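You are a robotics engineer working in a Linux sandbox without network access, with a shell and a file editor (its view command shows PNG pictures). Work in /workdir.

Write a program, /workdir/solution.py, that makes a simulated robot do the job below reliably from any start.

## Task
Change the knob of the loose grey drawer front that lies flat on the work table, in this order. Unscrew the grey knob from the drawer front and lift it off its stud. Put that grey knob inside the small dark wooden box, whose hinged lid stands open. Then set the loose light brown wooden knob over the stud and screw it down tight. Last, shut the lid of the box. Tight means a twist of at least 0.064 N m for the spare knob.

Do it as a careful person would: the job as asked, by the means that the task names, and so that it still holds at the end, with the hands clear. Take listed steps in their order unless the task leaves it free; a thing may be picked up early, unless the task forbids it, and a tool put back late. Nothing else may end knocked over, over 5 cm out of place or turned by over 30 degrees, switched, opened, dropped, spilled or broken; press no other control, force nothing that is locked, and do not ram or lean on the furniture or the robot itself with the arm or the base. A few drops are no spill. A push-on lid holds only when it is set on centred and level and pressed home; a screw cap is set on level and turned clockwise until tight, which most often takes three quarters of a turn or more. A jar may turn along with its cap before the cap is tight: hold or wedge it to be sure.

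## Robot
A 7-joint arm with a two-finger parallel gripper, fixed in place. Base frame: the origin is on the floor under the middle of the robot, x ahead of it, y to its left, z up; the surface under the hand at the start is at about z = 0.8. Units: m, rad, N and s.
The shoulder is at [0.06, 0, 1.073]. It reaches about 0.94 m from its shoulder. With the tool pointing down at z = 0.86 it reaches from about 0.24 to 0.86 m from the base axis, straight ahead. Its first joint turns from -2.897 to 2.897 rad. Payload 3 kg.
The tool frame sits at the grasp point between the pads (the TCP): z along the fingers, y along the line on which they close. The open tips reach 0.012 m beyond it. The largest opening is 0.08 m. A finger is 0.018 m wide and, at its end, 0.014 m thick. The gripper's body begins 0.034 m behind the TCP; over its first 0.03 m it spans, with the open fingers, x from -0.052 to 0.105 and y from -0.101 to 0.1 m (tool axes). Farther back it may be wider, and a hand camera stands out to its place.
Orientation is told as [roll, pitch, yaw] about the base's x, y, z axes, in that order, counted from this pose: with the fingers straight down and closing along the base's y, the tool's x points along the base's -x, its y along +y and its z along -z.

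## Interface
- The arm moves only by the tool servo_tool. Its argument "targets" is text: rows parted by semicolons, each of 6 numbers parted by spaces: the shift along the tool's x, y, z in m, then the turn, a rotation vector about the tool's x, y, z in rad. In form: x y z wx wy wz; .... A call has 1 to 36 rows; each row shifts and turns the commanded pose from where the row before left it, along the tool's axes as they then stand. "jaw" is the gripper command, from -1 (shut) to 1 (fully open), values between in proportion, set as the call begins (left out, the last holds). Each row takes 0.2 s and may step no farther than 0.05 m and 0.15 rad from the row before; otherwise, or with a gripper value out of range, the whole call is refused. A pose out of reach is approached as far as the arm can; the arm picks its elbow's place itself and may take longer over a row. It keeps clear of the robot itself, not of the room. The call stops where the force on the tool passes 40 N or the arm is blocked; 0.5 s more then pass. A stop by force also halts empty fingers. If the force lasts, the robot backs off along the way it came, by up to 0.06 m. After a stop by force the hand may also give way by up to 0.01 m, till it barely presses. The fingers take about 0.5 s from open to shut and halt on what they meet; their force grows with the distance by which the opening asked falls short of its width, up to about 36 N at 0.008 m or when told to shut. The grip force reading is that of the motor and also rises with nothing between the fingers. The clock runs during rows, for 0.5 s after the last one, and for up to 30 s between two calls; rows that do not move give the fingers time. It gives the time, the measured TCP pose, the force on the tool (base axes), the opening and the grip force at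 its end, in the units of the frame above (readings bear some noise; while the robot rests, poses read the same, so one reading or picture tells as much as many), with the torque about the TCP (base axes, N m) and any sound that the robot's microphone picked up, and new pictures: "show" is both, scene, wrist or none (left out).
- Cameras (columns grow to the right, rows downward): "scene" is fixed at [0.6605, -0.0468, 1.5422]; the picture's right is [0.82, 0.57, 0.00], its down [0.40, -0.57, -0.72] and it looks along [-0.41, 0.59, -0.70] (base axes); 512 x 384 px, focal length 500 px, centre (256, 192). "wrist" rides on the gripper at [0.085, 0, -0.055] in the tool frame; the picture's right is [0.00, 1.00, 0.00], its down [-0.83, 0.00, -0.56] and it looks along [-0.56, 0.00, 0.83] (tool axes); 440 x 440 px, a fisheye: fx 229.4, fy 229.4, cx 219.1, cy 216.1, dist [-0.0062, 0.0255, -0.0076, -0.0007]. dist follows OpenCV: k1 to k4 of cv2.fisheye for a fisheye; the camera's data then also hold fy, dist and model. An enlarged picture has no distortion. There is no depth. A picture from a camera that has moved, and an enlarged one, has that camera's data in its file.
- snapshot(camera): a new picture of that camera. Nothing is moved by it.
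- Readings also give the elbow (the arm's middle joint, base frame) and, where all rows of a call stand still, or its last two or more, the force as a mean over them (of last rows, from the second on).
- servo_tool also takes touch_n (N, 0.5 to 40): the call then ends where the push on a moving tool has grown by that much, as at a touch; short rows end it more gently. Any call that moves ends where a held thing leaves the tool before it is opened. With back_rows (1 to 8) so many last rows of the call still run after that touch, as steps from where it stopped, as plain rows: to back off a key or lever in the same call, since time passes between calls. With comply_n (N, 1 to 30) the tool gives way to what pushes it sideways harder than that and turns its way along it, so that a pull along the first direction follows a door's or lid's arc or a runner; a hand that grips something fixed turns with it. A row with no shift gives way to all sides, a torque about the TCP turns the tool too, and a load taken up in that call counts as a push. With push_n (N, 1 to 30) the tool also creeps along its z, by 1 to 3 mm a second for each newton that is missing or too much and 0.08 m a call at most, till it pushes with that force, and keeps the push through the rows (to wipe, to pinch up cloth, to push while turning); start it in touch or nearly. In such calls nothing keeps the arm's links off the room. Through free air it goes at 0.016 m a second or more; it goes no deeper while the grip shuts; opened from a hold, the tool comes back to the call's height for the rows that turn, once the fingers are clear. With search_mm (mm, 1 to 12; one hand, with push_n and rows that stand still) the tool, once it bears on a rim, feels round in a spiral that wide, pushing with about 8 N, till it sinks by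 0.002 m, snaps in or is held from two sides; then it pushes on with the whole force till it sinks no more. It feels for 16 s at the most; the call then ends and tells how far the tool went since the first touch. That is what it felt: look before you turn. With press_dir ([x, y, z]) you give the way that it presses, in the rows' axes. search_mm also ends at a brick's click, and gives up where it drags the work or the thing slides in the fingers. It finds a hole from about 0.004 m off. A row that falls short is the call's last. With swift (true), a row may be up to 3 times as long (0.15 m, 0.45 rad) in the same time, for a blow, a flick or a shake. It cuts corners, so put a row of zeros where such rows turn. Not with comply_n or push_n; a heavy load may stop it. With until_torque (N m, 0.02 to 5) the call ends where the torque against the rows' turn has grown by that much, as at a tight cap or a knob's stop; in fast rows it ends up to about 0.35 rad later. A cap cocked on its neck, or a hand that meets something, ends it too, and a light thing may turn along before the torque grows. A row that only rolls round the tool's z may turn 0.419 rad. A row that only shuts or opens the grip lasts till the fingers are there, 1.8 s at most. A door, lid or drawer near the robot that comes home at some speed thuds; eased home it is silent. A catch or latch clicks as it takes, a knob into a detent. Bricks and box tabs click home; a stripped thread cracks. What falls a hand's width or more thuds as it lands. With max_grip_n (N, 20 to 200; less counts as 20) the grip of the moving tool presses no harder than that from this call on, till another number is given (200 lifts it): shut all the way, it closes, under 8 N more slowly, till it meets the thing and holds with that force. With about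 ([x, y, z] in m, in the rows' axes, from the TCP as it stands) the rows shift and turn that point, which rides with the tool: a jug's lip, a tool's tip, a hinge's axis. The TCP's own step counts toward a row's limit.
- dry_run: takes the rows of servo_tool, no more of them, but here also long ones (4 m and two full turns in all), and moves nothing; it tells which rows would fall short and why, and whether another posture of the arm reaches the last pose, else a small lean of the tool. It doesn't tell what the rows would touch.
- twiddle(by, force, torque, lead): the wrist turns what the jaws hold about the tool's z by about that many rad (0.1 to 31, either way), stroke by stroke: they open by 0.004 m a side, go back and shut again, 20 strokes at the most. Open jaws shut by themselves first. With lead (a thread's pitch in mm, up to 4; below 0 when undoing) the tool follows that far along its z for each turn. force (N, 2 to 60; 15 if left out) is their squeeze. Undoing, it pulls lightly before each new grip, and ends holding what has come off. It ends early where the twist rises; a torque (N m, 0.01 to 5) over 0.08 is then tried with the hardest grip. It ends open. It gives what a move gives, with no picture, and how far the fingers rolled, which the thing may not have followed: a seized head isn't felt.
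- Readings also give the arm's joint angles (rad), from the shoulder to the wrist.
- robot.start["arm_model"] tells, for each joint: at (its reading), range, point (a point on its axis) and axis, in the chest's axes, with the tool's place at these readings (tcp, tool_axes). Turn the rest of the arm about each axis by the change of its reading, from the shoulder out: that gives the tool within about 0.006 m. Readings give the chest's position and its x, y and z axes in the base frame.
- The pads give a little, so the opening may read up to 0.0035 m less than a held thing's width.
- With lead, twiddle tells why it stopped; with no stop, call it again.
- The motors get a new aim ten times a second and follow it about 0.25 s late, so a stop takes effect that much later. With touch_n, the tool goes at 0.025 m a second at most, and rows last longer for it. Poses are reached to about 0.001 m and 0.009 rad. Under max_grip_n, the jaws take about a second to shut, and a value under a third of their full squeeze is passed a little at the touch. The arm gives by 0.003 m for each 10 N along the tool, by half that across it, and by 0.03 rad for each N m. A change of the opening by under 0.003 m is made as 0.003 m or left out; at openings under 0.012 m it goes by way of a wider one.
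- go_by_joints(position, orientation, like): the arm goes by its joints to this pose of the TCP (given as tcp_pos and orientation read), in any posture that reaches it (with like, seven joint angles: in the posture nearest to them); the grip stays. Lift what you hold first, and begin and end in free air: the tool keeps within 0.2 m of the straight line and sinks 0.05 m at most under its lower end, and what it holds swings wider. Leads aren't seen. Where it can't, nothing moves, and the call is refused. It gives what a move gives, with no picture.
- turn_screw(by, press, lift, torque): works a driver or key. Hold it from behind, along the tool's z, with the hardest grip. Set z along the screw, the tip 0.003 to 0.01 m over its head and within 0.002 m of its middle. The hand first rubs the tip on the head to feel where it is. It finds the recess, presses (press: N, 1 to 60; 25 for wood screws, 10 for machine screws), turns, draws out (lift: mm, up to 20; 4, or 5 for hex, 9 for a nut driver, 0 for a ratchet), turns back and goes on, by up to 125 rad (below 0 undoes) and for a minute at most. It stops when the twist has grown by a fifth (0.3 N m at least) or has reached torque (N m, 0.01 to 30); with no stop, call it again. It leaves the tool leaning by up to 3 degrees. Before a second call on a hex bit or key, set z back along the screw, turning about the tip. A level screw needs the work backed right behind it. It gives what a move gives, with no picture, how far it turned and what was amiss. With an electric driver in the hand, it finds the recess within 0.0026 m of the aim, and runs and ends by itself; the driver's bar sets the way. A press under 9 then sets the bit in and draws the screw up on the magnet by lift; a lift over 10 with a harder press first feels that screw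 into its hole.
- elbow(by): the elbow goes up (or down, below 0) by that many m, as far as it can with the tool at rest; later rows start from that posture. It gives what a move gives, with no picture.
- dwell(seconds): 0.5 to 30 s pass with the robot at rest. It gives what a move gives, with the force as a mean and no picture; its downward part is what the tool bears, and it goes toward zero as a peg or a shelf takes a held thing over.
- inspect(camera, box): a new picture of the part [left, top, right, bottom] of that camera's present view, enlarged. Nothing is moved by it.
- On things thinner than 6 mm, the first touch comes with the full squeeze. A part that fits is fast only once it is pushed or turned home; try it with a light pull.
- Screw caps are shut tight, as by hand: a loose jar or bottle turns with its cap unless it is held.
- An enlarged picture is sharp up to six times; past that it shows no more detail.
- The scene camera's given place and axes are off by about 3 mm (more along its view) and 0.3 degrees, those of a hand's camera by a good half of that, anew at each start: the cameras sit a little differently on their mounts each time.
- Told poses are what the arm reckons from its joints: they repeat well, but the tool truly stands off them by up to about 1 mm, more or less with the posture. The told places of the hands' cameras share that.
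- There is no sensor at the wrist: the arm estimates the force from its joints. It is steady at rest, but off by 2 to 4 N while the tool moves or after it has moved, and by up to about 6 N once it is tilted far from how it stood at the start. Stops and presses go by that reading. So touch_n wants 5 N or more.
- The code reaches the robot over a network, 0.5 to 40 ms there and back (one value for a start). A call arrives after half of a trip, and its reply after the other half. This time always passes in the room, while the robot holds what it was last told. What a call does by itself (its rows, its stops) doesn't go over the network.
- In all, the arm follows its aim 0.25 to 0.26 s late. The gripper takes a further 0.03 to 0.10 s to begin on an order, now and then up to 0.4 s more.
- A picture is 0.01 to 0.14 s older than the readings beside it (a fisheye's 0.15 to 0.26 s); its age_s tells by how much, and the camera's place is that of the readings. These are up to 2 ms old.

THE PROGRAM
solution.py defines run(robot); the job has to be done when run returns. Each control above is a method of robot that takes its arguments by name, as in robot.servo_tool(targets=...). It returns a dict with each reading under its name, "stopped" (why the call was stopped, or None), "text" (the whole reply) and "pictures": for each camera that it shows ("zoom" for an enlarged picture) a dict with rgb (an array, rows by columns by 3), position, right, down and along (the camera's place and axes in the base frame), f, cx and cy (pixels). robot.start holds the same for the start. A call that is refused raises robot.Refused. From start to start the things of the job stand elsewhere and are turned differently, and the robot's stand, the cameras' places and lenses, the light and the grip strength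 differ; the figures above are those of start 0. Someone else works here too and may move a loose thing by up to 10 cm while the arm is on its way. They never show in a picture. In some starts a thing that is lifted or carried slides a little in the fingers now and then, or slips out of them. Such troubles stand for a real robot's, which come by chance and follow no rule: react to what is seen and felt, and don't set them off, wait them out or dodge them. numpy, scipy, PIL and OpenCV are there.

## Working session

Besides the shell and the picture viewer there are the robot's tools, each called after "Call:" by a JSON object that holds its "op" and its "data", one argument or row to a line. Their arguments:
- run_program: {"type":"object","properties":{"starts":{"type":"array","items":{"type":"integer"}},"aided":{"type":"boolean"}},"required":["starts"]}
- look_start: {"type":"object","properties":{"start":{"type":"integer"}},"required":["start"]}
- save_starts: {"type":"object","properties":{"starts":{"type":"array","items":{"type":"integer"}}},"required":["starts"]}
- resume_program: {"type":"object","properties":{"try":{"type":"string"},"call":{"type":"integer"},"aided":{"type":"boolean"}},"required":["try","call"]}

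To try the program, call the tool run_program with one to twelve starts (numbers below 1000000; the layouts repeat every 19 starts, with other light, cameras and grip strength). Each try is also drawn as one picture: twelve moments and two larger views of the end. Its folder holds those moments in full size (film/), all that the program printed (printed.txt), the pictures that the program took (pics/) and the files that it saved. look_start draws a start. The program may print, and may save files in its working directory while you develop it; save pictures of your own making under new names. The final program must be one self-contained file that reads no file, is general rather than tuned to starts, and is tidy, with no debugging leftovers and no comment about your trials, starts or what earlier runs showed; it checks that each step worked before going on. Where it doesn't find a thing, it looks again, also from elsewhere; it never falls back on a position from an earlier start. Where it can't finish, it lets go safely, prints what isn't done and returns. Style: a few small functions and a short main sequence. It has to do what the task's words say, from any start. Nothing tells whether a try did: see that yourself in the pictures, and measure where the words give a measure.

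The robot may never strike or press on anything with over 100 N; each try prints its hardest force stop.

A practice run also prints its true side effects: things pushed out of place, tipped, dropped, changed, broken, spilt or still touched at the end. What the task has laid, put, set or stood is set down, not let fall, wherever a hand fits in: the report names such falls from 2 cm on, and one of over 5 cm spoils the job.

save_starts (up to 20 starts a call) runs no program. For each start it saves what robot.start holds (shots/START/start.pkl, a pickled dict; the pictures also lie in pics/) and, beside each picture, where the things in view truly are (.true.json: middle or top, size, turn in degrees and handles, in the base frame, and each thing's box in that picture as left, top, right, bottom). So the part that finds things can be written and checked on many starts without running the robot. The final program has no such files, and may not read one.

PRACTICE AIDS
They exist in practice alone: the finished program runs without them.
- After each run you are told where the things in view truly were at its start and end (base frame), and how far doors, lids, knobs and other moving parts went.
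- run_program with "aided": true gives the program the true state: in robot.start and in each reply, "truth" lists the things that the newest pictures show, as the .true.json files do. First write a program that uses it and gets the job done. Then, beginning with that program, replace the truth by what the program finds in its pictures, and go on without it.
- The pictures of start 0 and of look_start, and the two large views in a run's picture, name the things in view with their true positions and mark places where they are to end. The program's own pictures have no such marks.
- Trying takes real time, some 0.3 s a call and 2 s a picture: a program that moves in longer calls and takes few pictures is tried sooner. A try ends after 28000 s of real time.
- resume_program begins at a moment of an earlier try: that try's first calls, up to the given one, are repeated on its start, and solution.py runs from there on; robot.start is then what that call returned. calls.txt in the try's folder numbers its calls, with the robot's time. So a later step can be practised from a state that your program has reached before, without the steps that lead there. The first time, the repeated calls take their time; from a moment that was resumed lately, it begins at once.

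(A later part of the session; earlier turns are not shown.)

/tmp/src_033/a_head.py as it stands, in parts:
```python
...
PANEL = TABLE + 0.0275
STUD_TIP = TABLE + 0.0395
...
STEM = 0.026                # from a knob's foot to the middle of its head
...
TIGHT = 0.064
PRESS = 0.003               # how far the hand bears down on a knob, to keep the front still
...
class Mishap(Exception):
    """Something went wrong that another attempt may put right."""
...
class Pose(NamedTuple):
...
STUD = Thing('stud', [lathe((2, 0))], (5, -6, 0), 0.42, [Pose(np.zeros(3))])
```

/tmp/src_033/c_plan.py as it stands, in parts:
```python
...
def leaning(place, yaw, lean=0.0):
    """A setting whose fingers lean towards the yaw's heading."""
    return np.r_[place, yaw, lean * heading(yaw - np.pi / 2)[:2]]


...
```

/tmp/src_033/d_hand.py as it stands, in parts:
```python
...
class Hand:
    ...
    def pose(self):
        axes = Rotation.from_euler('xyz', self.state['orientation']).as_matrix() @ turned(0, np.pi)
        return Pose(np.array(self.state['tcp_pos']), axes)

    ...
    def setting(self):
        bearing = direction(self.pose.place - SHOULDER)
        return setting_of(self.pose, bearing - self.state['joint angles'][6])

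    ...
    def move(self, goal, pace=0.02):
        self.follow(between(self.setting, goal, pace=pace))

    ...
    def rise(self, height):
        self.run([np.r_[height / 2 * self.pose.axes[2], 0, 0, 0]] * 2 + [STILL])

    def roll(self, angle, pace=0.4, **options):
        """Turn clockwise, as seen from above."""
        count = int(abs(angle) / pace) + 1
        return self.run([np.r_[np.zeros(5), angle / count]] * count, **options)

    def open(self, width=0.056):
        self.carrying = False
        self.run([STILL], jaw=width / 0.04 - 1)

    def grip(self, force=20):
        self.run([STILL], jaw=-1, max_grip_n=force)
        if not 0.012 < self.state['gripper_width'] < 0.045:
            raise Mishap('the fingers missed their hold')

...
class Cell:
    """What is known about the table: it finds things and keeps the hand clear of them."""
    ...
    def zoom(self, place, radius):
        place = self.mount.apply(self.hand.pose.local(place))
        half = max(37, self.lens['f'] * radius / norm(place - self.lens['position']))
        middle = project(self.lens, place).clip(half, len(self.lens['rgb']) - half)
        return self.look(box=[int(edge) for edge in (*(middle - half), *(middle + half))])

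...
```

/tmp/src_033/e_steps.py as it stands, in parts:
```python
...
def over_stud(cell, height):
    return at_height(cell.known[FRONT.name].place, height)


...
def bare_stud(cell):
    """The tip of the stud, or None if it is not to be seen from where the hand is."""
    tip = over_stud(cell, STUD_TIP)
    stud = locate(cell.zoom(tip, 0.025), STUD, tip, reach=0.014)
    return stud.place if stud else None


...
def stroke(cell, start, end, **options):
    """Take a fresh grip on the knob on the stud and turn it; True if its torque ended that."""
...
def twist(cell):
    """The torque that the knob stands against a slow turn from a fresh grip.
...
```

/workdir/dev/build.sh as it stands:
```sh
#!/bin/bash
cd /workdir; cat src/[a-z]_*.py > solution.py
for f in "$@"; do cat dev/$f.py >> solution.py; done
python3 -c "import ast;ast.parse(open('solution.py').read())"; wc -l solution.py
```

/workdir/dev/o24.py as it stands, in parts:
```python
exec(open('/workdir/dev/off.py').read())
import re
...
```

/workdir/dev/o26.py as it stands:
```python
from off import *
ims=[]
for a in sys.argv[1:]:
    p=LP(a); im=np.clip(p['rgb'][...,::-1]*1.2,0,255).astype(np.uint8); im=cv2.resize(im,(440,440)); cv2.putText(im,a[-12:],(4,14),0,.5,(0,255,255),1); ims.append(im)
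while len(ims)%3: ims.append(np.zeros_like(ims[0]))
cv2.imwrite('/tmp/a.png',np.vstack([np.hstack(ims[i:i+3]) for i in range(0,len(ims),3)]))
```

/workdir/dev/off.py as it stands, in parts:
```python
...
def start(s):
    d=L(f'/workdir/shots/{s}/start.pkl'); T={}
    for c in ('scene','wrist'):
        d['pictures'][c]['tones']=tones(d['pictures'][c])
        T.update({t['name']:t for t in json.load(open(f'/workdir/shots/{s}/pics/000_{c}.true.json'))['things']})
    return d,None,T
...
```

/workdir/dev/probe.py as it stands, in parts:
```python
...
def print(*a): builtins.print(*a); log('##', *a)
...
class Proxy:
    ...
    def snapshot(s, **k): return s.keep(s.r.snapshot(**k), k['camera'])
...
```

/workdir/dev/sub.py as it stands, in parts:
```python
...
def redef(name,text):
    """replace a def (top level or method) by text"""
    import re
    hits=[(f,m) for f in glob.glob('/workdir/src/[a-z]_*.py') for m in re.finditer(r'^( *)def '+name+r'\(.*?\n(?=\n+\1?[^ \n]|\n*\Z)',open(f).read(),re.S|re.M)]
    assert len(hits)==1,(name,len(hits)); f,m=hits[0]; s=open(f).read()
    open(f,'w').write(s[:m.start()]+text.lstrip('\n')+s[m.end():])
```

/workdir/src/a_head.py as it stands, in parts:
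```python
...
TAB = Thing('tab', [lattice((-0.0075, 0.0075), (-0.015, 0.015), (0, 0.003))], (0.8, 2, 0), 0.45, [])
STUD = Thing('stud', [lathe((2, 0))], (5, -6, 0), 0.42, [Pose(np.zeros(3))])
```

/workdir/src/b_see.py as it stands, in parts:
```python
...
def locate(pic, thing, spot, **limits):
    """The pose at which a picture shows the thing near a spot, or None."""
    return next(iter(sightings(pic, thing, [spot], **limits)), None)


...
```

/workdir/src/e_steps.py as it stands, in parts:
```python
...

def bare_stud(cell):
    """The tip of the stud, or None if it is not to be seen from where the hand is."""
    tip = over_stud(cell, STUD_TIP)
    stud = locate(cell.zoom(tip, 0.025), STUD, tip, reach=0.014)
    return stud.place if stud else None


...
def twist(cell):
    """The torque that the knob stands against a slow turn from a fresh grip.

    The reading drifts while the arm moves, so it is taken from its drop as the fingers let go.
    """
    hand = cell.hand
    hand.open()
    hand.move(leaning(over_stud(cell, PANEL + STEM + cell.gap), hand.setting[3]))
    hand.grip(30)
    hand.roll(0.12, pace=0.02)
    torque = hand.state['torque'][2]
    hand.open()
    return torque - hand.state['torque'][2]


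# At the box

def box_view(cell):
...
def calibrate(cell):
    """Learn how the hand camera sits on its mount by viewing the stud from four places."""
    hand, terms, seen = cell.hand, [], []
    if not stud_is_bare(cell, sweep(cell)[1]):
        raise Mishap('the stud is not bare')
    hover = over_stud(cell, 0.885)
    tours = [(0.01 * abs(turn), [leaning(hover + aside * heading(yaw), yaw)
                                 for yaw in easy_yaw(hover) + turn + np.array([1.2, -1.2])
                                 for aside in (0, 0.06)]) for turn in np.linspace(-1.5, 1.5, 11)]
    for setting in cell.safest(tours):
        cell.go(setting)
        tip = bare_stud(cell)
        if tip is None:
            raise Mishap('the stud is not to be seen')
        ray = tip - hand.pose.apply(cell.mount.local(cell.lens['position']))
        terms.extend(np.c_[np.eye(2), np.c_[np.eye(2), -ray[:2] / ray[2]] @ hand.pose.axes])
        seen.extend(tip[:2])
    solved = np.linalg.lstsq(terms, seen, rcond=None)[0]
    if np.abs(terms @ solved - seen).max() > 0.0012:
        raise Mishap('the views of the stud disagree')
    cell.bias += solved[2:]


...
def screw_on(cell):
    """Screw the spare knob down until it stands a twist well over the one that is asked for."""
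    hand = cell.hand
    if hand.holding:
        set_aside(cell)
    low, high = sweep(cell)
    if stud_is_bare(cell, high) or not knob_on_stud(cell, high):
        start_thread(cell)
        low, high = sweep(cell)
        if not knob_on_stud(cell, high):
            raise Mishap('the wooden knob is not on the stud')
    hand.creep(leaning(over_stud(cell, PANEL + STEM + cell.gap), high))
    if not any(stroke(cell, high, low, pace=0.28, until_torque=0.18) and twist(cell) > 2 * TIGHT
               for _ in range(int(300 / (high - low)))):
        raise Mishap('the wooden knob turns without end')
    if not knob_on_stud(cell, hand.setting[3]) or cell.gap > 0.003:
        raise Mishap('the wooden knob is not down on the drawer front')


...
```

```bash
cd /workdir; grep -B12 "twist 0.\(08\|09\|1\)" runs/033_start215/log.txt | grep -v "^--" | sed 's/stopped in row \([0-9]*\).*/STOP \1/; s/0.3999999999999999/.4/' | cut -c1-150 | sed -n 1,66p; echo; grep -B12 "twist" runs/033_start217/log.txt | grep -v "^--" | sed 's/stopped in row \([0-9]*\).*/STOP \1/; s/0.3999999999999999/.4/' | cut -c1-150 | sed -n 1,40p
```

```text
454 t884 n16 {'until_torque': 0.18} [0.2453, 0.6494, 0.8535] [0.002, 0.0, -0.161] F [-0.6, -3.7, 4.3]  T 0.1 w 0.0349 q7 1.155  
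455 t886 n1 {'jaw': .4} [0.2453, 0.6494, 0.8534] [0.002, 0.0, -0.161] F [-0.8, -1.96, -0.13] M T 0.06 w 0.056 q7 1.155  
456 t888 n11  [0.2446, 0.6497, 0.8521] [0.0, -0.002, -2.232] F [-3.3, -2.3, -1.5]  T 0.1 w 0.056 q7 -2.639  
457 t889 n3  [0.2446, 0.6494, 0.8537] [-0.002, -0.002, -2.255] F [-0.3, -2.1, -0.1]  T 0.04 w 0.056 q7 -2.62  
458 t891 n1 {'jaw': -1, 'max_grip_n': 20} [0.245, 0.6493, 0.8536] [-0.002, -0.002, -2.255] F [-1.36, -1.82, -0.16] M T 0.08 w 0.0346 q7 -2.621  
459 t892 n3  [0.245, 0.6494, 0.8536] [0.0, -0.002, -2.255] F [-2.2, -4.3, 5.4]  T 0.1 w 0.0346 q7 -2.62  
460 t893 n16 {'until_torque': 0.18} [0.2443, 0.6496, 0.8522] [-0.002, 0.0, -2.445] F [-1.1, -2.1, 0.3]  T 0.05 w 0.0346 q7 -2.452  STOP 3
461 t894 n1 {'jaw': .4} [0.2454, 0.6495, 0.8535] [-0.002, 0.0, -2.445] F [-1.1, -1.26, -1.15] M T -0.04 w 0.0554 q7 -2.454  
462 t895 n3  [0.2453, 0.6494, 0.8533] [-0.002, 0.0, -2.445] F [-1.1, -1.0, -1.1]  T -0.04 w 0.0554 q7 -2.454  
463 t897 n1 {'jaw': -1, 'max_grip_n': 30} [0.2445, 0.6496, 0.8534] [-0.002, -0.002, -2.449] F [-3.85, -0.92, 0.13] M T -0.02 w 0.0342 q7 -2.449  
464 t898 n7  [0.2445, 0.6496, 0.8534] [-0.002, 0.0, -2.567] F [-1.6, -0.1, -1.0]  T 0.11 w 0.0342 q7 -2.34  
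465 t900 n1 {'jaw': .4} [0.2445, 0.6496, 0.8534] [-0.002, 0.0, -2.567] F [-1.37, -0.22, -1.09] M T 0.02 w 0.0562 q7 -2.339  
   twist 0.09
466 t901 n1 {'jaw': .4} [0.2445, 0.6495, 0.8534] [-0.002, -0.002, -2.567] F [-1.26, -0.24, -1.05] M T 0.02 w 0.0562 q7 -2.34  
467 t902 n1  [0.2445, 0.6495, 0.8536] [0.0, 0.0, -2.24] F [-2.5, -1.6, -1.7]  T 0.17 w 0.0562 q7 -2.648  
468 t903 n3  [0.2454, 0.6493, 0.8536] [0.0, 0.0, -2.243] F [-1.0, -1.0, -0.4]  T 0.15 w 0.0562 q7 -2.646  
469 t904 n1 {'jaw': -1, 'max_grip_n': 20} [0.2456, 0.6494, 0.8544] [0.0, 0.0, -2.243] F [-1.02, -0.91, -0.93] M T 0.15 w 0.0347 q7 -2.646  
470 t905 n3  [0.2457, 0.6494, 0.8544] [0.0, 0.0, -2.241] F [-1.6, -3.1, 4.5]  T 0.18 w 0.0347 q7 -2.646  
471 t906 n16 {'until_torque': 0.18} [0.2455, 0.6494, 0.8535] [0.0, 0.002, -2.445] F [-0.9, -2.3, 0.0]  T 0.03 w 0.0347 q7 -2.45  STOP 3
472 t907 n1 {'jaw': .4} [0.2452, 0.6496, 0.8545] [0.0, 0.002, -2.454] F [-1.17, -2.14, -0.97] M T -0.01 w 0.0556 q7 -2.442  
473 t908 n3  [0.2454, 0.6493, 0.8534] [0.0, 0.002, -2.454] F [-0.5, -1.8, -0.5]  T 0.03 w 0.0556 q7 -2.442  
474 t909 n1 {'jaw': -1, 'max_grip_n': 30} [0.2454, 0.6492, 0.8534] [0.0, 0.002, -2.454] F [-0.46, -1.92, -0.47] M T 0.05 w 0.0346 q7 -2.442  
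475 t911 n7  [0.2454, 0.6492, 0.8534] [0.0, 0.002, -2.569] F [-2.2, -0.2, -0.7]  T 0.12 w 0.0346 q7 -2.337  
476 t912 n1 {'jaw': .4} [0.2455, 0.6492, 0.8534] [0.0, 0.002, -2.569] F [-1.96, -0.19, -0.72] M T 0.04 w 0.0565 q7 -2.337  
   twist 0.08
477 t912 n1 {'jaw': .4} [0.2455, 0.6492, 0.8534] [0.0, 0.002, -2.569] F [-1.93, -0.18, -0.71] M T 0.04 w 0.0565 q7 -2.337  
478 t913 n1  [0.2455, 0.6491, 0.8537] [0.002, 0.003, -2.239] F [-1.3, -1.5, 0.4]  T 0.08 w 0.0565 q7 -2.627  
479 t914 n3  [0.2454, 0.6492, 0.8536] [0.002, 0.004, -2.245] F [-1.3, -1.4, 0.5]  T 0.07 w 0.0565 q7 -2.623  
480 t916 n1 {'jaw': -1, 'max_grip_n': 20} [0.245, 0.6493, 0.8536] [-0.007, 0.0, -2.244] F [-1.31, -1.28, 0.43] M T 0.07 w 0.0346 q7 -2.63  
481 t917 n3  [0.2451, 0.6493, 0.8536] [-0.007, 0.002, -2.244] F [-1.4, -4.4, 6.7]  T 0.09 w 0.0346 q7 -2.646  
482 t918 n16 {'until_torque': 0.18} [0.2456, 0.6496, 0.8527] [-0.004, -0.004, -2.339] F [0.3, -0.2, 0.0]  T 0.14 w 0.0349 q7 -2.553  STOP 2
483 t919 n1 {'jaw': .4} [0.2455, 0.6496, 0.8527] [-0.004, -0.004, -2.339] F [-0.81, -0.55, -0.1] M T 0.03 w 0.056 q7 -2.553  
484 t920 n3  [0.2446, 0.6498, 0.8543] [-0.004, -0.004, -2.339] F [-1.8, -1.3, -0.1]  T 0.02 w 0.056 q7 -2.552  
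485 t922 n1 {'jaw': -1, 'max_grip_n': 30} [0.2449, 0.6496, 0.8544] [-0.004, -0.004, -2.339] F [-1.45, -1.1, 0.22] M T 0.04 w 0.0347 q7 -2.552  
486 t924 n7  [0.245, 0.6496, 0.8543] [-0.003, -0.003, -2.459] F [-0.4, -1.5, -0.1]  T 0.19 w 0.0347 q7 -2.442  
487 t924 n1 {'jaw': .4} [0.2449, 0.6496, 0.8543] [-0.003, -0.003, -2.459] F [-1.11, -1.28, -0.24] M T 0.09 w 0.0558 q7 -2.442  
   twist 0.10
488 t925 n1 {'jaw': .4} [0.2449, 0.6496, 0.8543] [-0.003, -0.003, -2.459] F [-1.36, -1.18, -0.25] M T 0.1 w 0.0558 q7 -2.442  
489 t926 n1  [0.2453, 0.6494, 0.8545] [-0.002, -0.002, -2.241] F [-0.9, -2.1, -1.2]  T 0.07 w 0.0558 q7 -2.634  
490 t927 n3  [0.2449, 0.6494, 0.8544] [-0.003, -0.002, -2.244] F [-0.9, -2.1, -1.2]  T 0.06 w 0.0558 q7 -2.63  
491 t928 n1 {'jaw': -1, 'max_grip_n': 20} [0.2444, 0.6497, 0.8538] [0.003, 0.0, -2.244] F [-1.28, -1.69, 0.02] M T 0.08 w 0.0346 q7 -2.625  
492 t930 n3  [0.2444, 0.6498, 0.8538] [0.003, 0.0, -2.244] F [-2.1, -4.2, 5.9]  T 0.08 w 0.0346 q7 -2.623  
493 t930 n16 {'until_torque': 0.18} [0.2451, 0.6497, 0.8533] [0.002, 0.002, -2.297] F [-1.4, 0.0, -0.6]  T 0.17 w 0.0349 q7 -2.576  STOP 2
494 t931 n1 {'jaw': .4} [0.2446, 0.6497, 0.8533] [0.002, 0.002, -2.298] F [-1.82, -1.1, -0.99] M T 0.06 w 0.056 q7 -2.574  
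495 t932 n3  [0.2446, 0.6498, 0.8542] [0.002, 0.002, -2.298] F [-1.8, -1.9, -0.7]  T 0.01 w 0.056 q7 -2.574  
496 t934 n1 {'jaw': -1, 'max_grip_n': 30} [0.2447, 0.6498, 0.8541] [0.002, 0.002, -2.298] F [-1.24, -2.09, -0.95] M T 0.02 w 0.0347 q7 -2.574  
497 t936 n7  [0.2447, 0.6497, 0.8541] [0.0, 0.0, -2.412] F [-1.3, -0.6, -1.0]  T 0.12 w 0.0347 q7 -2.47  
498 t937 n1 {'jaw': .4} [0.2448, 0.6497, 0.8542] [0.0, 0.0, -2.421] F [-1.14, -0.11, -0.63] M T 0.0 w 0.0556 q7 -2.463  
   twist 0.12
499 t938 n1 {'jaw': .4} [0.2448, 0.6497, 0.8541] [0.0, 0.0, -2.421] F [-1.1, 0.04, -0.54] M T 0.0 w 0.0556 q7 -2.463  
500 t938 n1  [0.2447, 0.6498, 0.8545] [0.001, 0.001, -2.234] F [-1.5, -1.3, 0.0]  T 0.07 w 0.0556 q7 -2.627  
501 t939 n3  [0.2451, 0.6496, 0.8533] [0.001, 0.002, -2.246] F [-2.4, -1.4, -1.0]  T 0.08 w 0.0556 q7 -2.616  
502 t941 n1 {'jaw': -1, 'max_grip_n': 20} [0.2452, 0.6492, 0.8535] [0.001, 0.002, -2.246] F [-2.49, -1.02, -0.49] M T 0.05 w 0.0346 q7 -2.616  
503 t942 n3  [0.2453, 0.6492, 0.8535] [0.001, 0.002, -2.246] F [-3.5, -2.7, 5.1]  T 0.07 w 0.0346 q7 -2.616  
504 t943 n16 {'until_torque': 0.18} [0.2454, 0.6491, 0.8525] [0.002, 0.003, -2.301] F [-2.4, -2.3, -1.4]  T 0.07 w 0.0349 q7 -2.559  STOP 2
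505 t944 n1 {'jaw': .4} [0.2456, 0.6494, 0.8535] [0.002, 0.003, -2.301] F [-1.79, -2.73, -1.86] M T 0.01 w 0.056 q7 -2.559  
506 t945 n3  [0.2444, 0.6494, 0.8535] [0.002, 0.003, -2.301] F [-1.3, -1.1, -1.6]  T 0.01 w 0.056 q7 -2.557  
507 t946 n1 {'jaw': -1, 'max_grip_n': 30} [0.2446, 0.6493, 0.8535] [0.002, 0.003, -2.301] F [-1.76, -1.57, -2.01] M T 0.0 w 0.0347 q7 -2.557  
508 t948 n7  [0.2447, 0.6493, 0.8535] [0.002, 0.003, -2.416] F [-0.5, -1.8, -0.9]  T 0.16 w 0.0347 q7 -2.454  
509 t949 n1 {'jaw': .4} [0.2446, 0.6493, 0.8535] [0.002, 0.004, -2.424] F [-0.8, -1.61, -0.58] M T 0.05 w 0.0556 q7 -2.445  
   twist 0.11
   twist 0.05
521 t962 n1 {'jaw': .4} [0.2447, 0.649, 0.8544] [-0.002, -0.003, -2.51] F [-1.92, -2.33, -1.89] M T 0.04 w 0.0556 q7 -2.374  
522 t963 n1  [0.2448, 0.6492, 0.8547] [0.0, -0.002, -2.243] F [-1.8, -1.3, -0.1]  T 0.02 w 0.0556 q7 -2.609  
523 t964 n3  [0.2445, 0.649, 0.8535] [0.0, -0.002, -2.248] F [-1.0, -1.4, -0.6]  T 0.05 w 0.0556 q7 -2.606  
524 t966 n1 {'jaw': -1, 'max_grip_n': 20} [0.2449, 0.6494, 0.8537] [0.0, 0.0, -2.248] F [-0.86, -1.47, -0.11] M T 0.11 w 0.0346 q7 -2.604  

396 t800 n16 {'until_torque': 0.18} [0.2479, 0.6558, 0.8543] [0.002, -0.003, 0.031] F [0.4, -2.2, 5.0]  T 0.01 w 0.0348 q7 0.89  
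397 t802 n1 {'jaw': .4} [0.2479, 0.6558, 0.8544] [0.002, -0.003, 0.031] F [0.45, -0.31, -0.47] M T -0.03 w 0.0559 q7 0.892  
398 t804 n11  [0.247, 0.6559, 0.8525] [0.002, -0.002, -2.039] F [0.0, -0.4, 0.3]  T -0.15 w 0.0559 q7 -2.937  
399 t805 n3  [0.248, 0.6555, 0.8527] [0.002, 0.0, -2.044] F [-0.3, -0.5, -0.4]  T -0.19 w 0.0559 q7 -2.934  
400 t807 n1 {'jaw': -1, 'max_grip_n': 20} [0.2478, 0.6554, 0.8534] [0.001, 0.005, -2.044] F [-0.03, -0.25, 0.12] M T -0.06 w 0.0345 q7 -2.932  
401 t808 n3  [0.2478, 0.6555, 0.8534] [0.002, 0.007, -2.045] F [-0.9, -2.9, 5.6]  T -0.08 w 0.0345 q7 -2.93  
402 t809 n16 {'until_torque': 0.18} [0.2476, 0.6559, 0.8521] [0.004, 0.009, -2.298] F [-0.2, -1.6, 0.3]  T 0.01 w 0.035 q7 -2.683  STOP 3
403 t810 n1 {'jaw': .4} [0.2477, 0.6561, 0.8535] [0.002, 0.007, -2.3] F [0.37, -1.43, -0.73] M T -0.15 w 0.0559 q7 -2.683  
404 t811 n3  [0.2476, 0.6561, 0.8533] [0.004, 0.007, -2.3] F [0.8, -1.8, -0.4]  T -0.16 w 0.0559 q7 -2.683  
405 t812 n1 {'jaw': -1, 'max_grip_n': 30} [0.2474, 0.6562, 0.8534] [-0.004, 0.005, -2.299] F [0.13, -1.07, -0.25] M T -0.05 w 0.0348 q7 -2.686  
406 t814 n7  [0.2474, 0.6562, 0.8534] [-0.002, 0.005, -2.414] F [0.3, -0.8, -0.1]  T -0.02 w 0.0348 q7 -2.592  
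407 t815 n1 {'jaw': .4} [0.2473, 0.6562, 0.8534] [-0.002, 0.005, -2.422] F [-0.13, -1.22, 0.12] M T -0.1 w 0.0559 q7 -2.583  
   twist 0.08
408 t816 n1 {'jaw': .4} [0.2474, 0.6562, 0.8534] [-0.002, 0.005, -2.422] F [-0.35, -1.38, 0.15] M T -0.1 w 0.0559 q7 -2.583  
409 t817 n1  [0.2472, 0.6562, 0.8535] [0.0, 0.007, -2.032] F [-0.5, -1.5, -0.3]  T -0.18 w 0.0559 q7 -2.929  
410 t818 n3  [0.2475, 0.6561, 0.854] [0.0, -0.003, -2.047] F [0.0, -1.5, 0.0]  T -0.18 w 0.0559 q7 -2.916  
411 t820 n1 {'jaw': -1, 'max_grip_n': 20} [0.2474, 0.6558, 0.8539] [0.0, -0.003, -2.047] F [-0.08, -1.54, -0.06] M T -0.2 w 0.0348 q7 -2.915  
412 t821 n3  [0.2474, 0.6559, 0.8539] [0.0, -0.002, -2.049] F [-0.9, -4.1, 5.4]  T -0.22 w 0.0348 q7 -2.913  
413 t822 n16 {'until_torque': 0.18} [0.2477, 0.6557, 0.8536] [0.002, 0.0, -2.108] F [2.3, -1.3, -0.5]  T -0.05 w 0.0345 q7 -2.866  STOP 2
414 t822 n1 {'jaw': .4} [0.2477, 0.6557, 0.8536] [0.002, 0.0, -2.108] F [1.04, -0.45, -0.07] M T -0.05 w 0.0554 q7 -2.866  
415 t824 n3  [0.2466, 0.6564, 0.8537] [0.002, 0.0, -2.108] F [1.0, -0.1, -0.3]  T -0.03 w 0.0554 q7 -2.864  
416 t825 n1 {'jaw': -1, 'max_grip_n': 30} [0.2469, 0.6563, 0.8538] [0.002, 0.0, -2.108] F [0.88, -0.29, -0.23] M T -0.07 w 0.0343 q7 -2.864  
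417 t827 n7  [0.2469, 0.6562, 0.8538] [0.002, 0.0, -2.223] F [-0.5, 0.0, -0.3]  T 0.01 w 0.0343 q7 -2.758  
418 t828 n1 {'jaw': .4} [0.247, 0.6562, 0.8538] [0.001, 0.0, -2.232] F [-0.61, -0.61, -0.44] M T -0.07 w 0.0563 q7 -2.751  
   twist 0.08
419 t829 n1 {'jaw': .4} [0.247, 0.6562, 0.8538] [0.001, 0.0, -2.232] F [-0.65, -0.8, -0.43] M T -0.07 w 0.0563 q7 -2.751  
420 t829 n1  [0.2463, 0.6565, 0.8539] [0.002, 0.001, -2.033] F [0.1, -1.1, -0.2]  T -0.08 w 0.0563 q7 -2.923  
421 t830 n3  [0.248, 0.6557, 0.854] [-0.007, 0.0, -2.046] F [-0.8, -0.6, 0.0]  T -0.03 w 0.0563 q7 -2.922  
422 t832 n1 {'jaw': -1, 'max_grip_n': 20} [0.2477, 0.6559, 0.8541] [-0.006, 0.0, -2.046] F [-1.14, -0.5, 0.07] M T 0.04 w 0.035 q7 -2.92  
423 t833 n3  [0.2477, 0.6559, 0.8541] [-0.006, 0.002, -2.046] F [-1.9, -2.9, 5.6]  T 0.03 w 0.035 q7 -2.92  
424 t834 n16 {'until_torque': 0.18} [0.249, 0.6562, 0.8523] [-0.002, -0.004, -2.389] F [1.2, -1.3, -0.2]  T 0.03 w 0.035 q7 -2.595  STOP 3
425 t835 n1 {'jaw': .4} [0.249, 0.6562, 0.8523] [-0.002, -0.004, -2.389] F [0.43, -0.86, -0.11] M T 0.01 w 0.0559 q7 -2.595  
426 t836 n3  [0.2472, 0.6559, 0.8549] [-0.002, -0.004, -2.389] F [0.5, -0.7, -1.5]  T -0.14 w 0.0559 q7 -2.594  
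427 t838 n1 {'jaw': -1, 'max_grip_n': 30} [0.2471, 0.6558, 0.855] [0.0, -0.004, -2.389] F [1.41, -1.48, -0.75] M T -0.15 w 0.0348 q7 -2.59  
428 t840 n7  [0.247, 0.6559, 0.855] [-0.002, -0.002, -2.506] F [0.2, -0.6, -0.5]  T -0.03 w 0.0348 q7 -2.482  
429 t841 n1 {'jaw': .4} [0.247, 0.6559, 0.855] [-0.002, -0.002, -2.506] F [0.08, -0.56, -0.49] M T -0.11 w 0.0559 q7 -2.482  
   twist 0.08
430 t841 n1 {'jaw': .4} [0.247, 0.6559, 0.855] [-0.002, -0.002, -2.506] F [0.04, -0.54, -0.47] M T -0.11 w 0.0559 q7 -2.482  
431 t842 n2  [0.2465, 0.6561, 0.8547] [0.0, -0.002, -2.04] F [0.1, -0.9, 0.2]  T -0.1 w 0.0559 q7 -2.911  
432 t843 n3  [0.2481, 0.6563, 0.8535] [0.0, -0.002, -2.047] F [-0.4, -0.1, -0.3]  T -0.12 w 0.0559 q7 -2.908  
```

```bash
cd /workdir; cat > dev/exp.py <<'E'

def run(robot):
    robot.start['pictures'] = robot.snapshot(camera='wrist')['pictures']; cell = Cell(Proxy(robot)); hand = cell.hand
    global CELL
    CELL = cell
    def tr(tag):
        r = robot.snapshot(camera='wrist'); d = {t['name']: t for t in r['truth']}
        f, k = d['spare drawer front'], d['spare knob']
        print(f"{tag:10s} hand {np.degrees(hand.setting[3]):.1f} front {f['yaw']} knob {k['yaw']} off {f['yaw'] - k['yaw']} T {hand.state['torque'][2]} w {hand.state['gripper_width']}")
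    place = np.r_[hand.pose.place[:2], PANEL + STEM]; y0 = hand.setting[3] + .3
    tr('start')
    for i in range(2):
        hand.open(); hand.move(leaning(place, y0)); hand.grip(); tr('grip20'); hand.rise(-PRESS); tr('press')
        s = hand.roll(3, pace=.28, until_torque=.18); tr('stroke'); hand.open(); tr('open')
        hand.move(leaning(place, hand.setting[3])); hand.grip(30); tr('grip30'); hand.roll(.12, pace=.02); tr('roll'); hand.open(); tr('open')
    for i in range(2):
        hand.move(leaning(place, y0 + .2 * i)); hand.grip(30); tr('grip30')
        for k in range(5): hand.roll(.06, pace=.02); tr('roll')
        hand.open(); tr('open')
E
dev/build.sh probe exp
```

```text
1214 solution.py
```

Call:
{"op": "resume_program", "data": {
  "try": "033_start215",
  "call": 476,
  "aided": true
}}

```text
start 215: the program ran to its end; ended at 958 s after 66 calls; force stops 0; side effects: none; picture: runs/034_start215/film.png
truly, at the start (base frame, m): spare drawer front middle [0.251, 0.654, 0.82], turned 135.0 degrees; wooden knob middle [0.251, 0.654, 0.845], turned 135.0 degrees; keepsake box middle [0.528, 0.564, 0.837], turned 101.0 degrees; keepsake box lid middle [0.463, 0.552, 0.925], turned to 100.0 degrees (shut 0.0, open 100.0)
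truly, at the end (base frame, m): spare drawer front middle [0.244, 0.648, 0.82], turned 105.0 degrees; wooden knob middle [0.54, 0.572, 0.825], turned -140.0 degrees; keepsake box middle [0.528, 0.564, 0.837], turned 101.0 degrees; keepsake box lid middle [0.463, 0.552, 0.925], turned to 100.0 degrees (shut 0.0, open 100.0); spare knob middle [0.244, 0.648, 0.845], turned 46.0 degrees; cleaning sponge middle [0.29, 0.841, 0.816]; linen spray bottle trigger middle [0.495, 0.777, 0.98], turned to -0.0 degrees (shut 0.0, open 20.0); linen spray bottle middle [0.516, 0.799, 0.912], turned 45.0 degrees; desk fan speed dial middle [0.385, 0.944, 0.847], turned to 0.0 degrees (shut 0.0, open 120.0); pressing mat middle [0.039, 0.972, 0.806], turned 45.0 degrees; linen dresser mat middle [0.039, 0.975, 0.813], its own corners [[0.044, 0.739, 0.815], [0.257, 0.946, 0.813], [0.037, 1.188, 0.815], [-0.176, 0.982, 0.813]], 100% lying open; desk fan middle [0.435, 0.993, 0.999], turned -45.0 degrees; desk fan vanes middle [0.405, 0.964, 1.065], turned to 0.0 degrees (shut 0.0, open 180.0); paint brush middle [0.661, 0.633, 0.808], turned 133.0 degrees; surface cleaner bottle trigger middle [0.589, 0.844, 1.025], turned to -0.0 degrees (shut 0.0, open 20.0); surface cleaner bottle middle [0.615, 0.87, 0.935], turned 45.0 degrees
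truly, parts that move: keepsake box lid turns from 0 (shut) to 100 (open) degrees: 100 at the start, 100 to 100 on the way, 100 at the end; linen spray bottle trigger turns from 0 (shut) to 20 (open) degrees: -0 at the start, -0 to -0 on the way, -0 at the end; desk fan vanes turns from 0 (shut) to 180 (open) degrees: 0 at the start, 0 to 0 on the way, 0 at the end; surface cleaner bottle trigger turns from 0 (shut) to 20 (open) degrees: -0 at the start, -0 to -0 on the way, -0 at the end; desk fan speed dial turns from 0 (shut) to 120 (open) degrees: 0 at the start, 0 to 0 on the way, 0 at the end
start      hand 212.8 front 136.0 knob 79.0 off 57.0 T 0.04 w 0.0565
grip20     hand 229.8 front 136.0 knob 79.0 off 57.0 T 0.01 w 0.0347
press      hand 229.9 front 136.0 knob 79.0 off 57.0 T 0.05 w 0.0346
stroke     hand 223.7 front 136.0 knob 84.0 off 52.0 T 0.11 w 0.0349
open       hand 223.7 front 136.0 knob 84.0 off 52.0 T 0.05 w 0.056
grip30     hand 223.7 front 136.0 knob 84.0 off 52.0 T 0.06 w 0.0347
roll       hand 216.9 front 136.0 knob 78.0 off 58.0 T 0.16 w 0.0347
open       hand 216.4 front 136.0 knob 78.0 off 58.0 T 0.07 w 0.0556
grip20     hand 230.1 front 136.0 knob 78.0 off 58.0 T 0.04 w 0.0346
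press      hand 230.1 front 136.0 knob 78.0 off 58.0 T 0.07 w 0.0346
stroke     hand 226.8 front 136.0 knob 85.0 off 51.0 T 0.08 w 0.0349
open       hand 226.7 front 136.0 knob 85.0 off 51.0 T 0.08 w 0.056
grip30     hand 226.7 front 136.0 knob 85.0 off 51.0 T 0.03 w 0.0347
roll       hand 220.0 front 136.0 knob 78.0 off 58.0 T 0.11 w 0.0347
open       hand 220.0 front 136.0 knob 78.0 off 58.0 T 0.02 w 0.0558
grip30     hand 229.7 front 136.0 knob 78.0 off 58.0 T -0.04 w 0.0344
roll       hand 227.0 front 135.0 knob 76.0 off 59.0 T 0.3 w 0.0344
roll       hand 223.2 front 131.0 knob 72.0 off 59.0 T 0.23 w 0.0344
roll       hand 220.1 front 128.0 knob 69.0 off 59.0 T 0.26 w 0.0344
roll       hand 216.5 front 125.0 knob 65.0 off 60.0 T 0.24 w 0.0344
roll       hand 213.2 front 121.0 knob 62.0 off 59.0 T 0.25 w 0.0344
open       hand 212.7 front 121.0 knob 62.0 off 59.0 T -0.06 w 0.0563
grip30     hand 241.4 front 121.0 knob 62.0 off 59.0 T 0.05 w 0.0342
roll       hand 238.4 front 118.0 knob 59.0 off 59.0 T 0.26 w 0.0342
roll       hand 234.8 front 115.0 knob 55.0 off 60.0 T 0.37 w 0.0342
roll       hand 231.7 front 112.0 knob 52.0 off 60.0 T 0.44 w 0.0342
roll       hand 228.0 front 108.0 knob 49.0 off 59.0 T 0.37 w 0.0344
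roll       hand 224.8 front 105.0 knob 46.0 off 59.0 T 0.4 w 0.0344
open       hand 224.3 front 105.0 knob 46.0 off 59.0 T 0.11 w 0.0563
```

```bash
cd /workdir; grep -B1 "see stud" runs/033_start*/log.txt | grep -v "^--" | paste - - | awk '{split($1,a,"/"); for(i=1;i<=NF;i++){if($i=="pic")p=$(i+1); if($i=="stud"){s=$(i+2); e=$(i+4)" "$(i+5)}}; print s, a[2], p, e}' | sort | sed -n 9,20p; python3 dev/o26.py 033_start215/p{25,26,27,28,29,30}
```

```text
0.23/0.00 033_start215 p11 -5.5 -9.8
0.24/0.00 033_start211 p11 -3.7 -6.6
0.42/0.00 033_start215 p28 2.8 1.0
0.45/0.00 033_start211 p28 0.9 1.9
0.47/0.00 033_start203 p28 -1.0 -0.1
0.51/0.00 033_start210 p28 1.0 0.9
0.58/0.00 033_start213 p28 1.9 1.2
0.63/0.00 033_start214 p28 1.7 2.5
0.66/0.00 033_start212 p26 0.7 0.6
0.73/0.00 033_start211 p33 1.2 0.6
0.78/0.00 033_start216 p28 1.9 0.3
0.79/0.00 033_start217 p28 0.6 2.8
```

View /tmp/a.png

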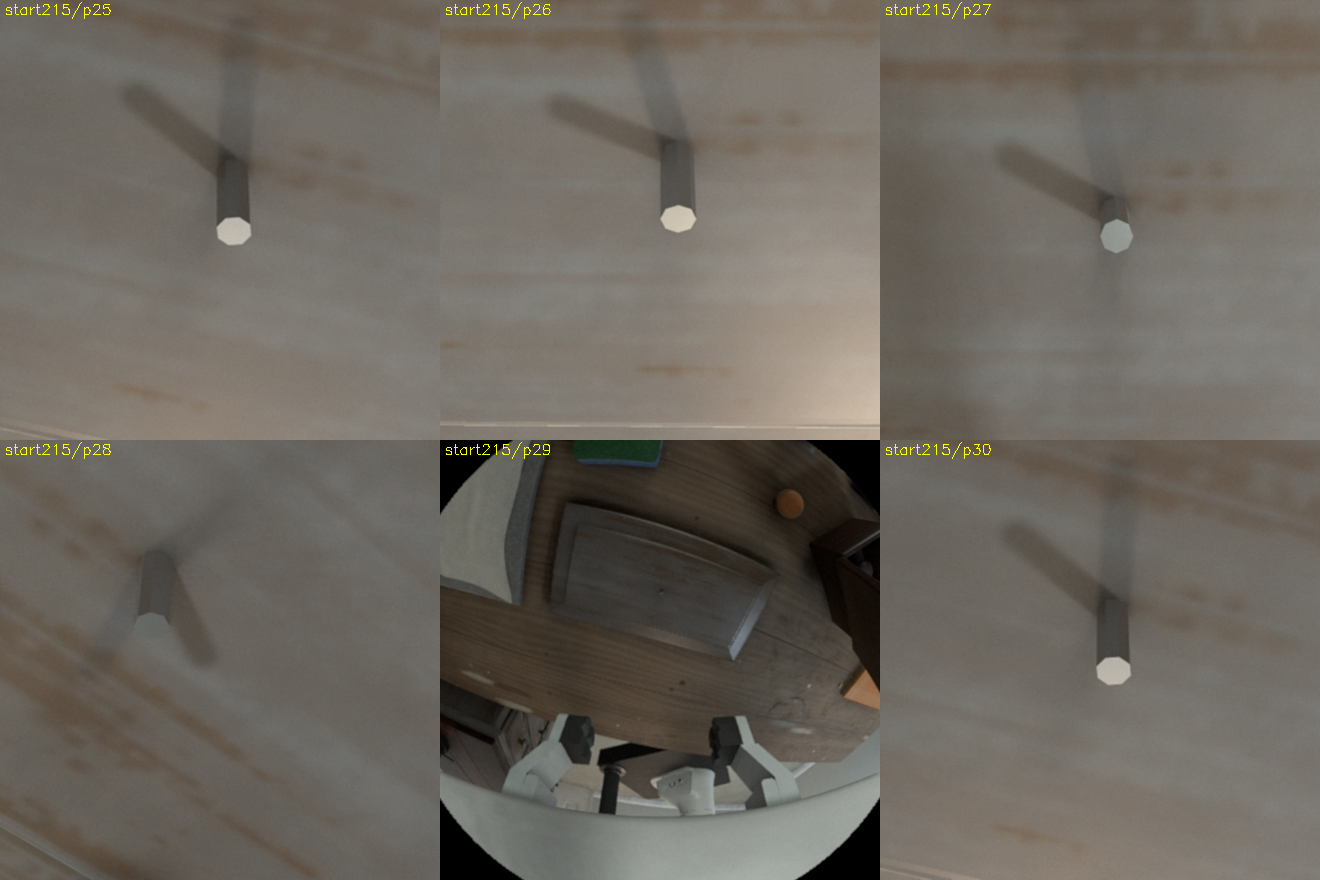

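```bash
cd /workdir; grep -A2 "pic p01\|pic p20" runs/033_start216/log.txt | cut -c1-120; grep "see box" runs/033_start216/log.txt; python3 dev/o26.py 033_start216/p{01,20,21}
```

```text
  1 pic p01 scene
   see front OK 0.76/0.00 err -4.3 -4.8 0.0
   see box OK 0.84/0.66 err -9.3 -12.1 0.0
--
195 pic p20 scene
   see box NONE 0.41/0.40 err -107.6 26.8 0.0
   plan 51 risk 0.00 top 0.935 to [ 0.53 -0.05  0.94 -0.18  0.    0.  ] 0.3s
   see box OK 0.84/0.66 err -9.3 -12.1 0.0
   see box OK 0.70/0.35 err 2.5 3.1 0.0
   see box NONE 0.41/0.40 err -107.6 26.8 0.0
   see box OK 0.67/0.00 err 1.5 0.0 0.0
   see box OK 0.91/0.45 err 1.6 1.2 0.0
   see box OK 0.90/0.40 err 1.1 1.3 0.0
```

View /tmp/a.png

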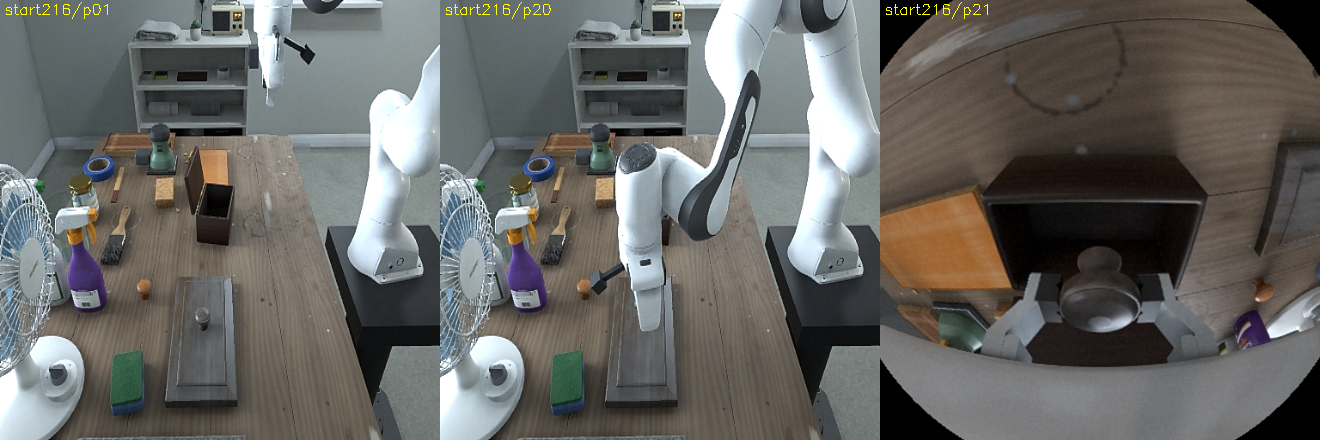

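```bash
cd /workdir; python3 - <<'E'
import sys; sys.path.insert(0,'/workdir/dev'); from sub import *
sub("""    if not any(stroke(cell, high, low, pace=0.28, until_torque=0.18) and twist(cell) > 2 * TIGHT
               for _ in range(int(300 / (high - low)))):
        raise Mishap('the wooden knob turns without end')
""", """    if not any(stroke(cell, high, low, pace=0.28, until_torque=0.18) and is_tight(cell)
               for _ in range(int(300 / (high - low)))):
        raise Mishap('the wooden knob turns without end')
""")
sub("""# At the box
""", '''def is_tight(cell):
    """Twist twice if need be: the first may only make up for the recoil of a stopped stroke."""
    return any(twist(cell) > 2.5 * TIGHT for _ in range(2))


# At the box
''')
sub("hand.roll(0.12, pace=0.02)", "hand.roll(0.13, pace=0.02)")
redef('bare_stud', '''def bare_stud(cell, stud=STUD):
    """The tip of the stud, or None if it is not to be seen from where the hand is."""
    tip = over_stud(cell, STUD_TIP)
    seen = locate(cell.zoom(tip, 0.025), stud, tip, reach=0.014)
    return seen.place if seen else None
''')
sub("""        tip = bare_stud(cell)
        if tip is None:
            raise Mishap('the stud is not to be seen')""", """        tip = bare_stud(cell, SHADED_STUD)
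        if tip is None:
            raise Mishap('the stud is not to be seen')""")
sub("""(5, -6, 0), 0.42, [Pose(np.zeros(3))])
""", """(5, -6, 0), 0.42, [Pose(np.zeros(3))])
SHADED_STUD = STUD._replace(least=0.33)
""")
E
grep -h "MOVED" runs/03[03]_*/log.txt | grep -v "wooden knob\|lid" | awk '{print $2,$3,$4}' | sort | uniq -c; grep "MOVED spare knob" runs/03[03]_*/log.txt | awk -F: '!s[$1]++' | cut -c1-140
```

```text
    165 spare drawer front
      1 spare knob [0.22,
      1 spare knob [0.246,
      1 spare knob [0.247,
      1 spare knob [0.248,
      2 spare knob [0.25,
      1 spare knob [0.251,
      1 spare knob [0.257,
      1 spare knob [0.282,
      1 spare knob [0.283,
      1 spare knob [0.284,
      3 spare knob [0.285,
      1 spare knob [0.286,
      1 spare knob [0.287,
      1 spare knob [0.289,
      1 spare knob [0.297,
      1 spare knob [0.301,
      1 spare knob [0.321,
      1 spare knob [0.322,
      1 spare knob [0.336,
      2 spare knob [0.337,
      1 spare knob [0.403,
      2 spare knob [0.438,
      5 spare knob [0.439,
      8 spare knob [0.474,
      2 spare knob [0.509,
      1 spare knob [0.593,
      1 spare knob [0.75,
runs/030_start200/log.txt:   MOVED spare knob [0.474, 0.658, 0.817] 45.0 -> [0.285, 0.616, 0.882] 133.0 0 None
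runs/030_start201/log.txt:   MOVED spare knob [0.474, 0.587, 0.817] 45.0 -> [0.282, 0.546, 0.882] 148.0 0 None
runs/030_start202/log.txt:   MOVED spare knob [0.509, 0.693, 0.817] 45.0 -> [0.322, 0.655, 0.882] 125.0 0 None
runs/030_start203/log.txt:   MOVED spare knob [0.474, 0.658, 0.817] 45.0 -> [0.337, 0.571, 0.845] -18.0 0 None
runs/030_start204/log.txt:   MOVED spare knob [0.474, 0.658, 0.817] 45.0 -> [0.285, 0.618, 0.881] 144.0 0 None
runs/030_start205/log.txt:   MOVED spare knob [0.439, 0.622, 0.817] 45.0 -> [0.301, 0.536, 0.845] -12.0 0 None
runs/030_start206/log.txt:   MOVED spare knob [0.474, 0.658, 0.817] 45.0 -> [0.289, 0.618, 0.882] 107.0 0 None
runs/030_start207/log.txt:   MOVED spare knob [0.474, 0.658, 0.817] 45.0 -> [0.283, 0.616, 0.882] 115.0 1 None
runs/030_start208/log.txt:   MOVED spare knob [0.474, 0.728, 0.817] 45.0 -> [0.336, 0.647, 0.845] -36.0 0 None
runs/033_start203/log.txt:   MOVED spare knob [0.474, 0.658, 0.817] 45.0 -> [0.337, 0.572, 0.845] -31.0 0 None
runs/033_start209/log.txt:   MOVED spare knob [0.439, 0.622, 0.817] 45.0 -> [0.246, 0.584, 0.882] 110.0 1 None
runs/033_start210/log.txt:   MOVED spare knob [0.439, 0.693, 0.817] 45.0 -> [0.248, 0.655, 0.883] 109.0 0 None
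runs/033_start211/log.txt:   MOVED spare knob [0.403, 0.658, 0.817] 45.0 -> [0.22, 0.619, 0.881] 159.0 6 None
runs/033_start212/log.txt:   MOVED spare knob [0.438, 0.693, 0.817] 45.0 -> [0.257, 0.658, 0.881] 109.0 0 None
runs/033_start213/log.txt:   MOVED spare knob [0.509, 0.693, 0.817] 45.0 -> [0.321, 0.657, 0.882] 130.0 0 None
runs/033_start214/log.txt:   MOVED spare knob [0.439, 0.693, 0.817] 45.0 -> [0.25, 0.657, 0.883] 109.0 0 None
runs/033_start215/log.txt:   MOVED spare knob [0.438, 0.693, 0.817] 45.0 -> [0.297, 0.602, 0.845] 0.0 0 None
runs/033_start216/log.txt:   MOVED spare knob [0.75, 0.18, 0.817] 0.0 -> [0.593, 0.286, 0.882] 65.0 1 None
runs/033_start217/log.txt:   MOVED spare knob [0.439, 0.693, 0.817] 45.0 -> [0.25, 0.656, 0.882] 142.0 0 None
```

```bash
cd /workdir; dev/build.sh; awk 'length>100{print FILENAME": "FNR": "length}' solution.py; python3 - <<'E'
import ast,re,collections
src=open('/workdir/solution.py').read(); t=ast.parse(src)
names=collections.Counter(n.id for n in ast.walk(t) if isinstance(n,ast.Name) and isinstance(n.ctx,ast.Load))
attrs=collections.Counter(n.attr for n in ast.walk(t) if isinstance(n,ast.Attribute) and isinstance(n.ctx,ast.Load))
for n in ast.walk(t):
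    if isinstance(n,(ast.FunctionDef,ast.ClassDef)) and not names[n.name] and not attrs[n.name]: print('unused def',n.name)
    if isinstance(n,ast.FunctionDef):
        st={x.id for x in ast.walk(n) if isinstance(x,ast.Name) and isinstance(x.ctx,ast.Store)}|{a.arg for a in n.args.args}
        ld={x.id for x in ast.walk(n) if isinstance(x,ast.Name) and isinstance(x.ctx,ast.Load)}
        if st-ld-{'_','self'}: print('unused local',n.name,st-ld)
        if n.end_lineno-n.lineno>24: print('long',n.name,n.end_lineno-n.lineno+1)
for n in t.body:
    if isinstance(n,ast.Assign):
        for x in n.targets:
            if isinstance(x,ast.Name) and not names[x.id]: print('unused const',x.id)
    if isinstance(n,(ast.Import,ast.ImportFrom)):
        for a in n.names:
            if not names[a.asname or a.name]: print('unused import',a.name)
E
cp -r src /tmp/src_035
```

```text
1135 solution.py
unused def __init__
unused def __init__
```

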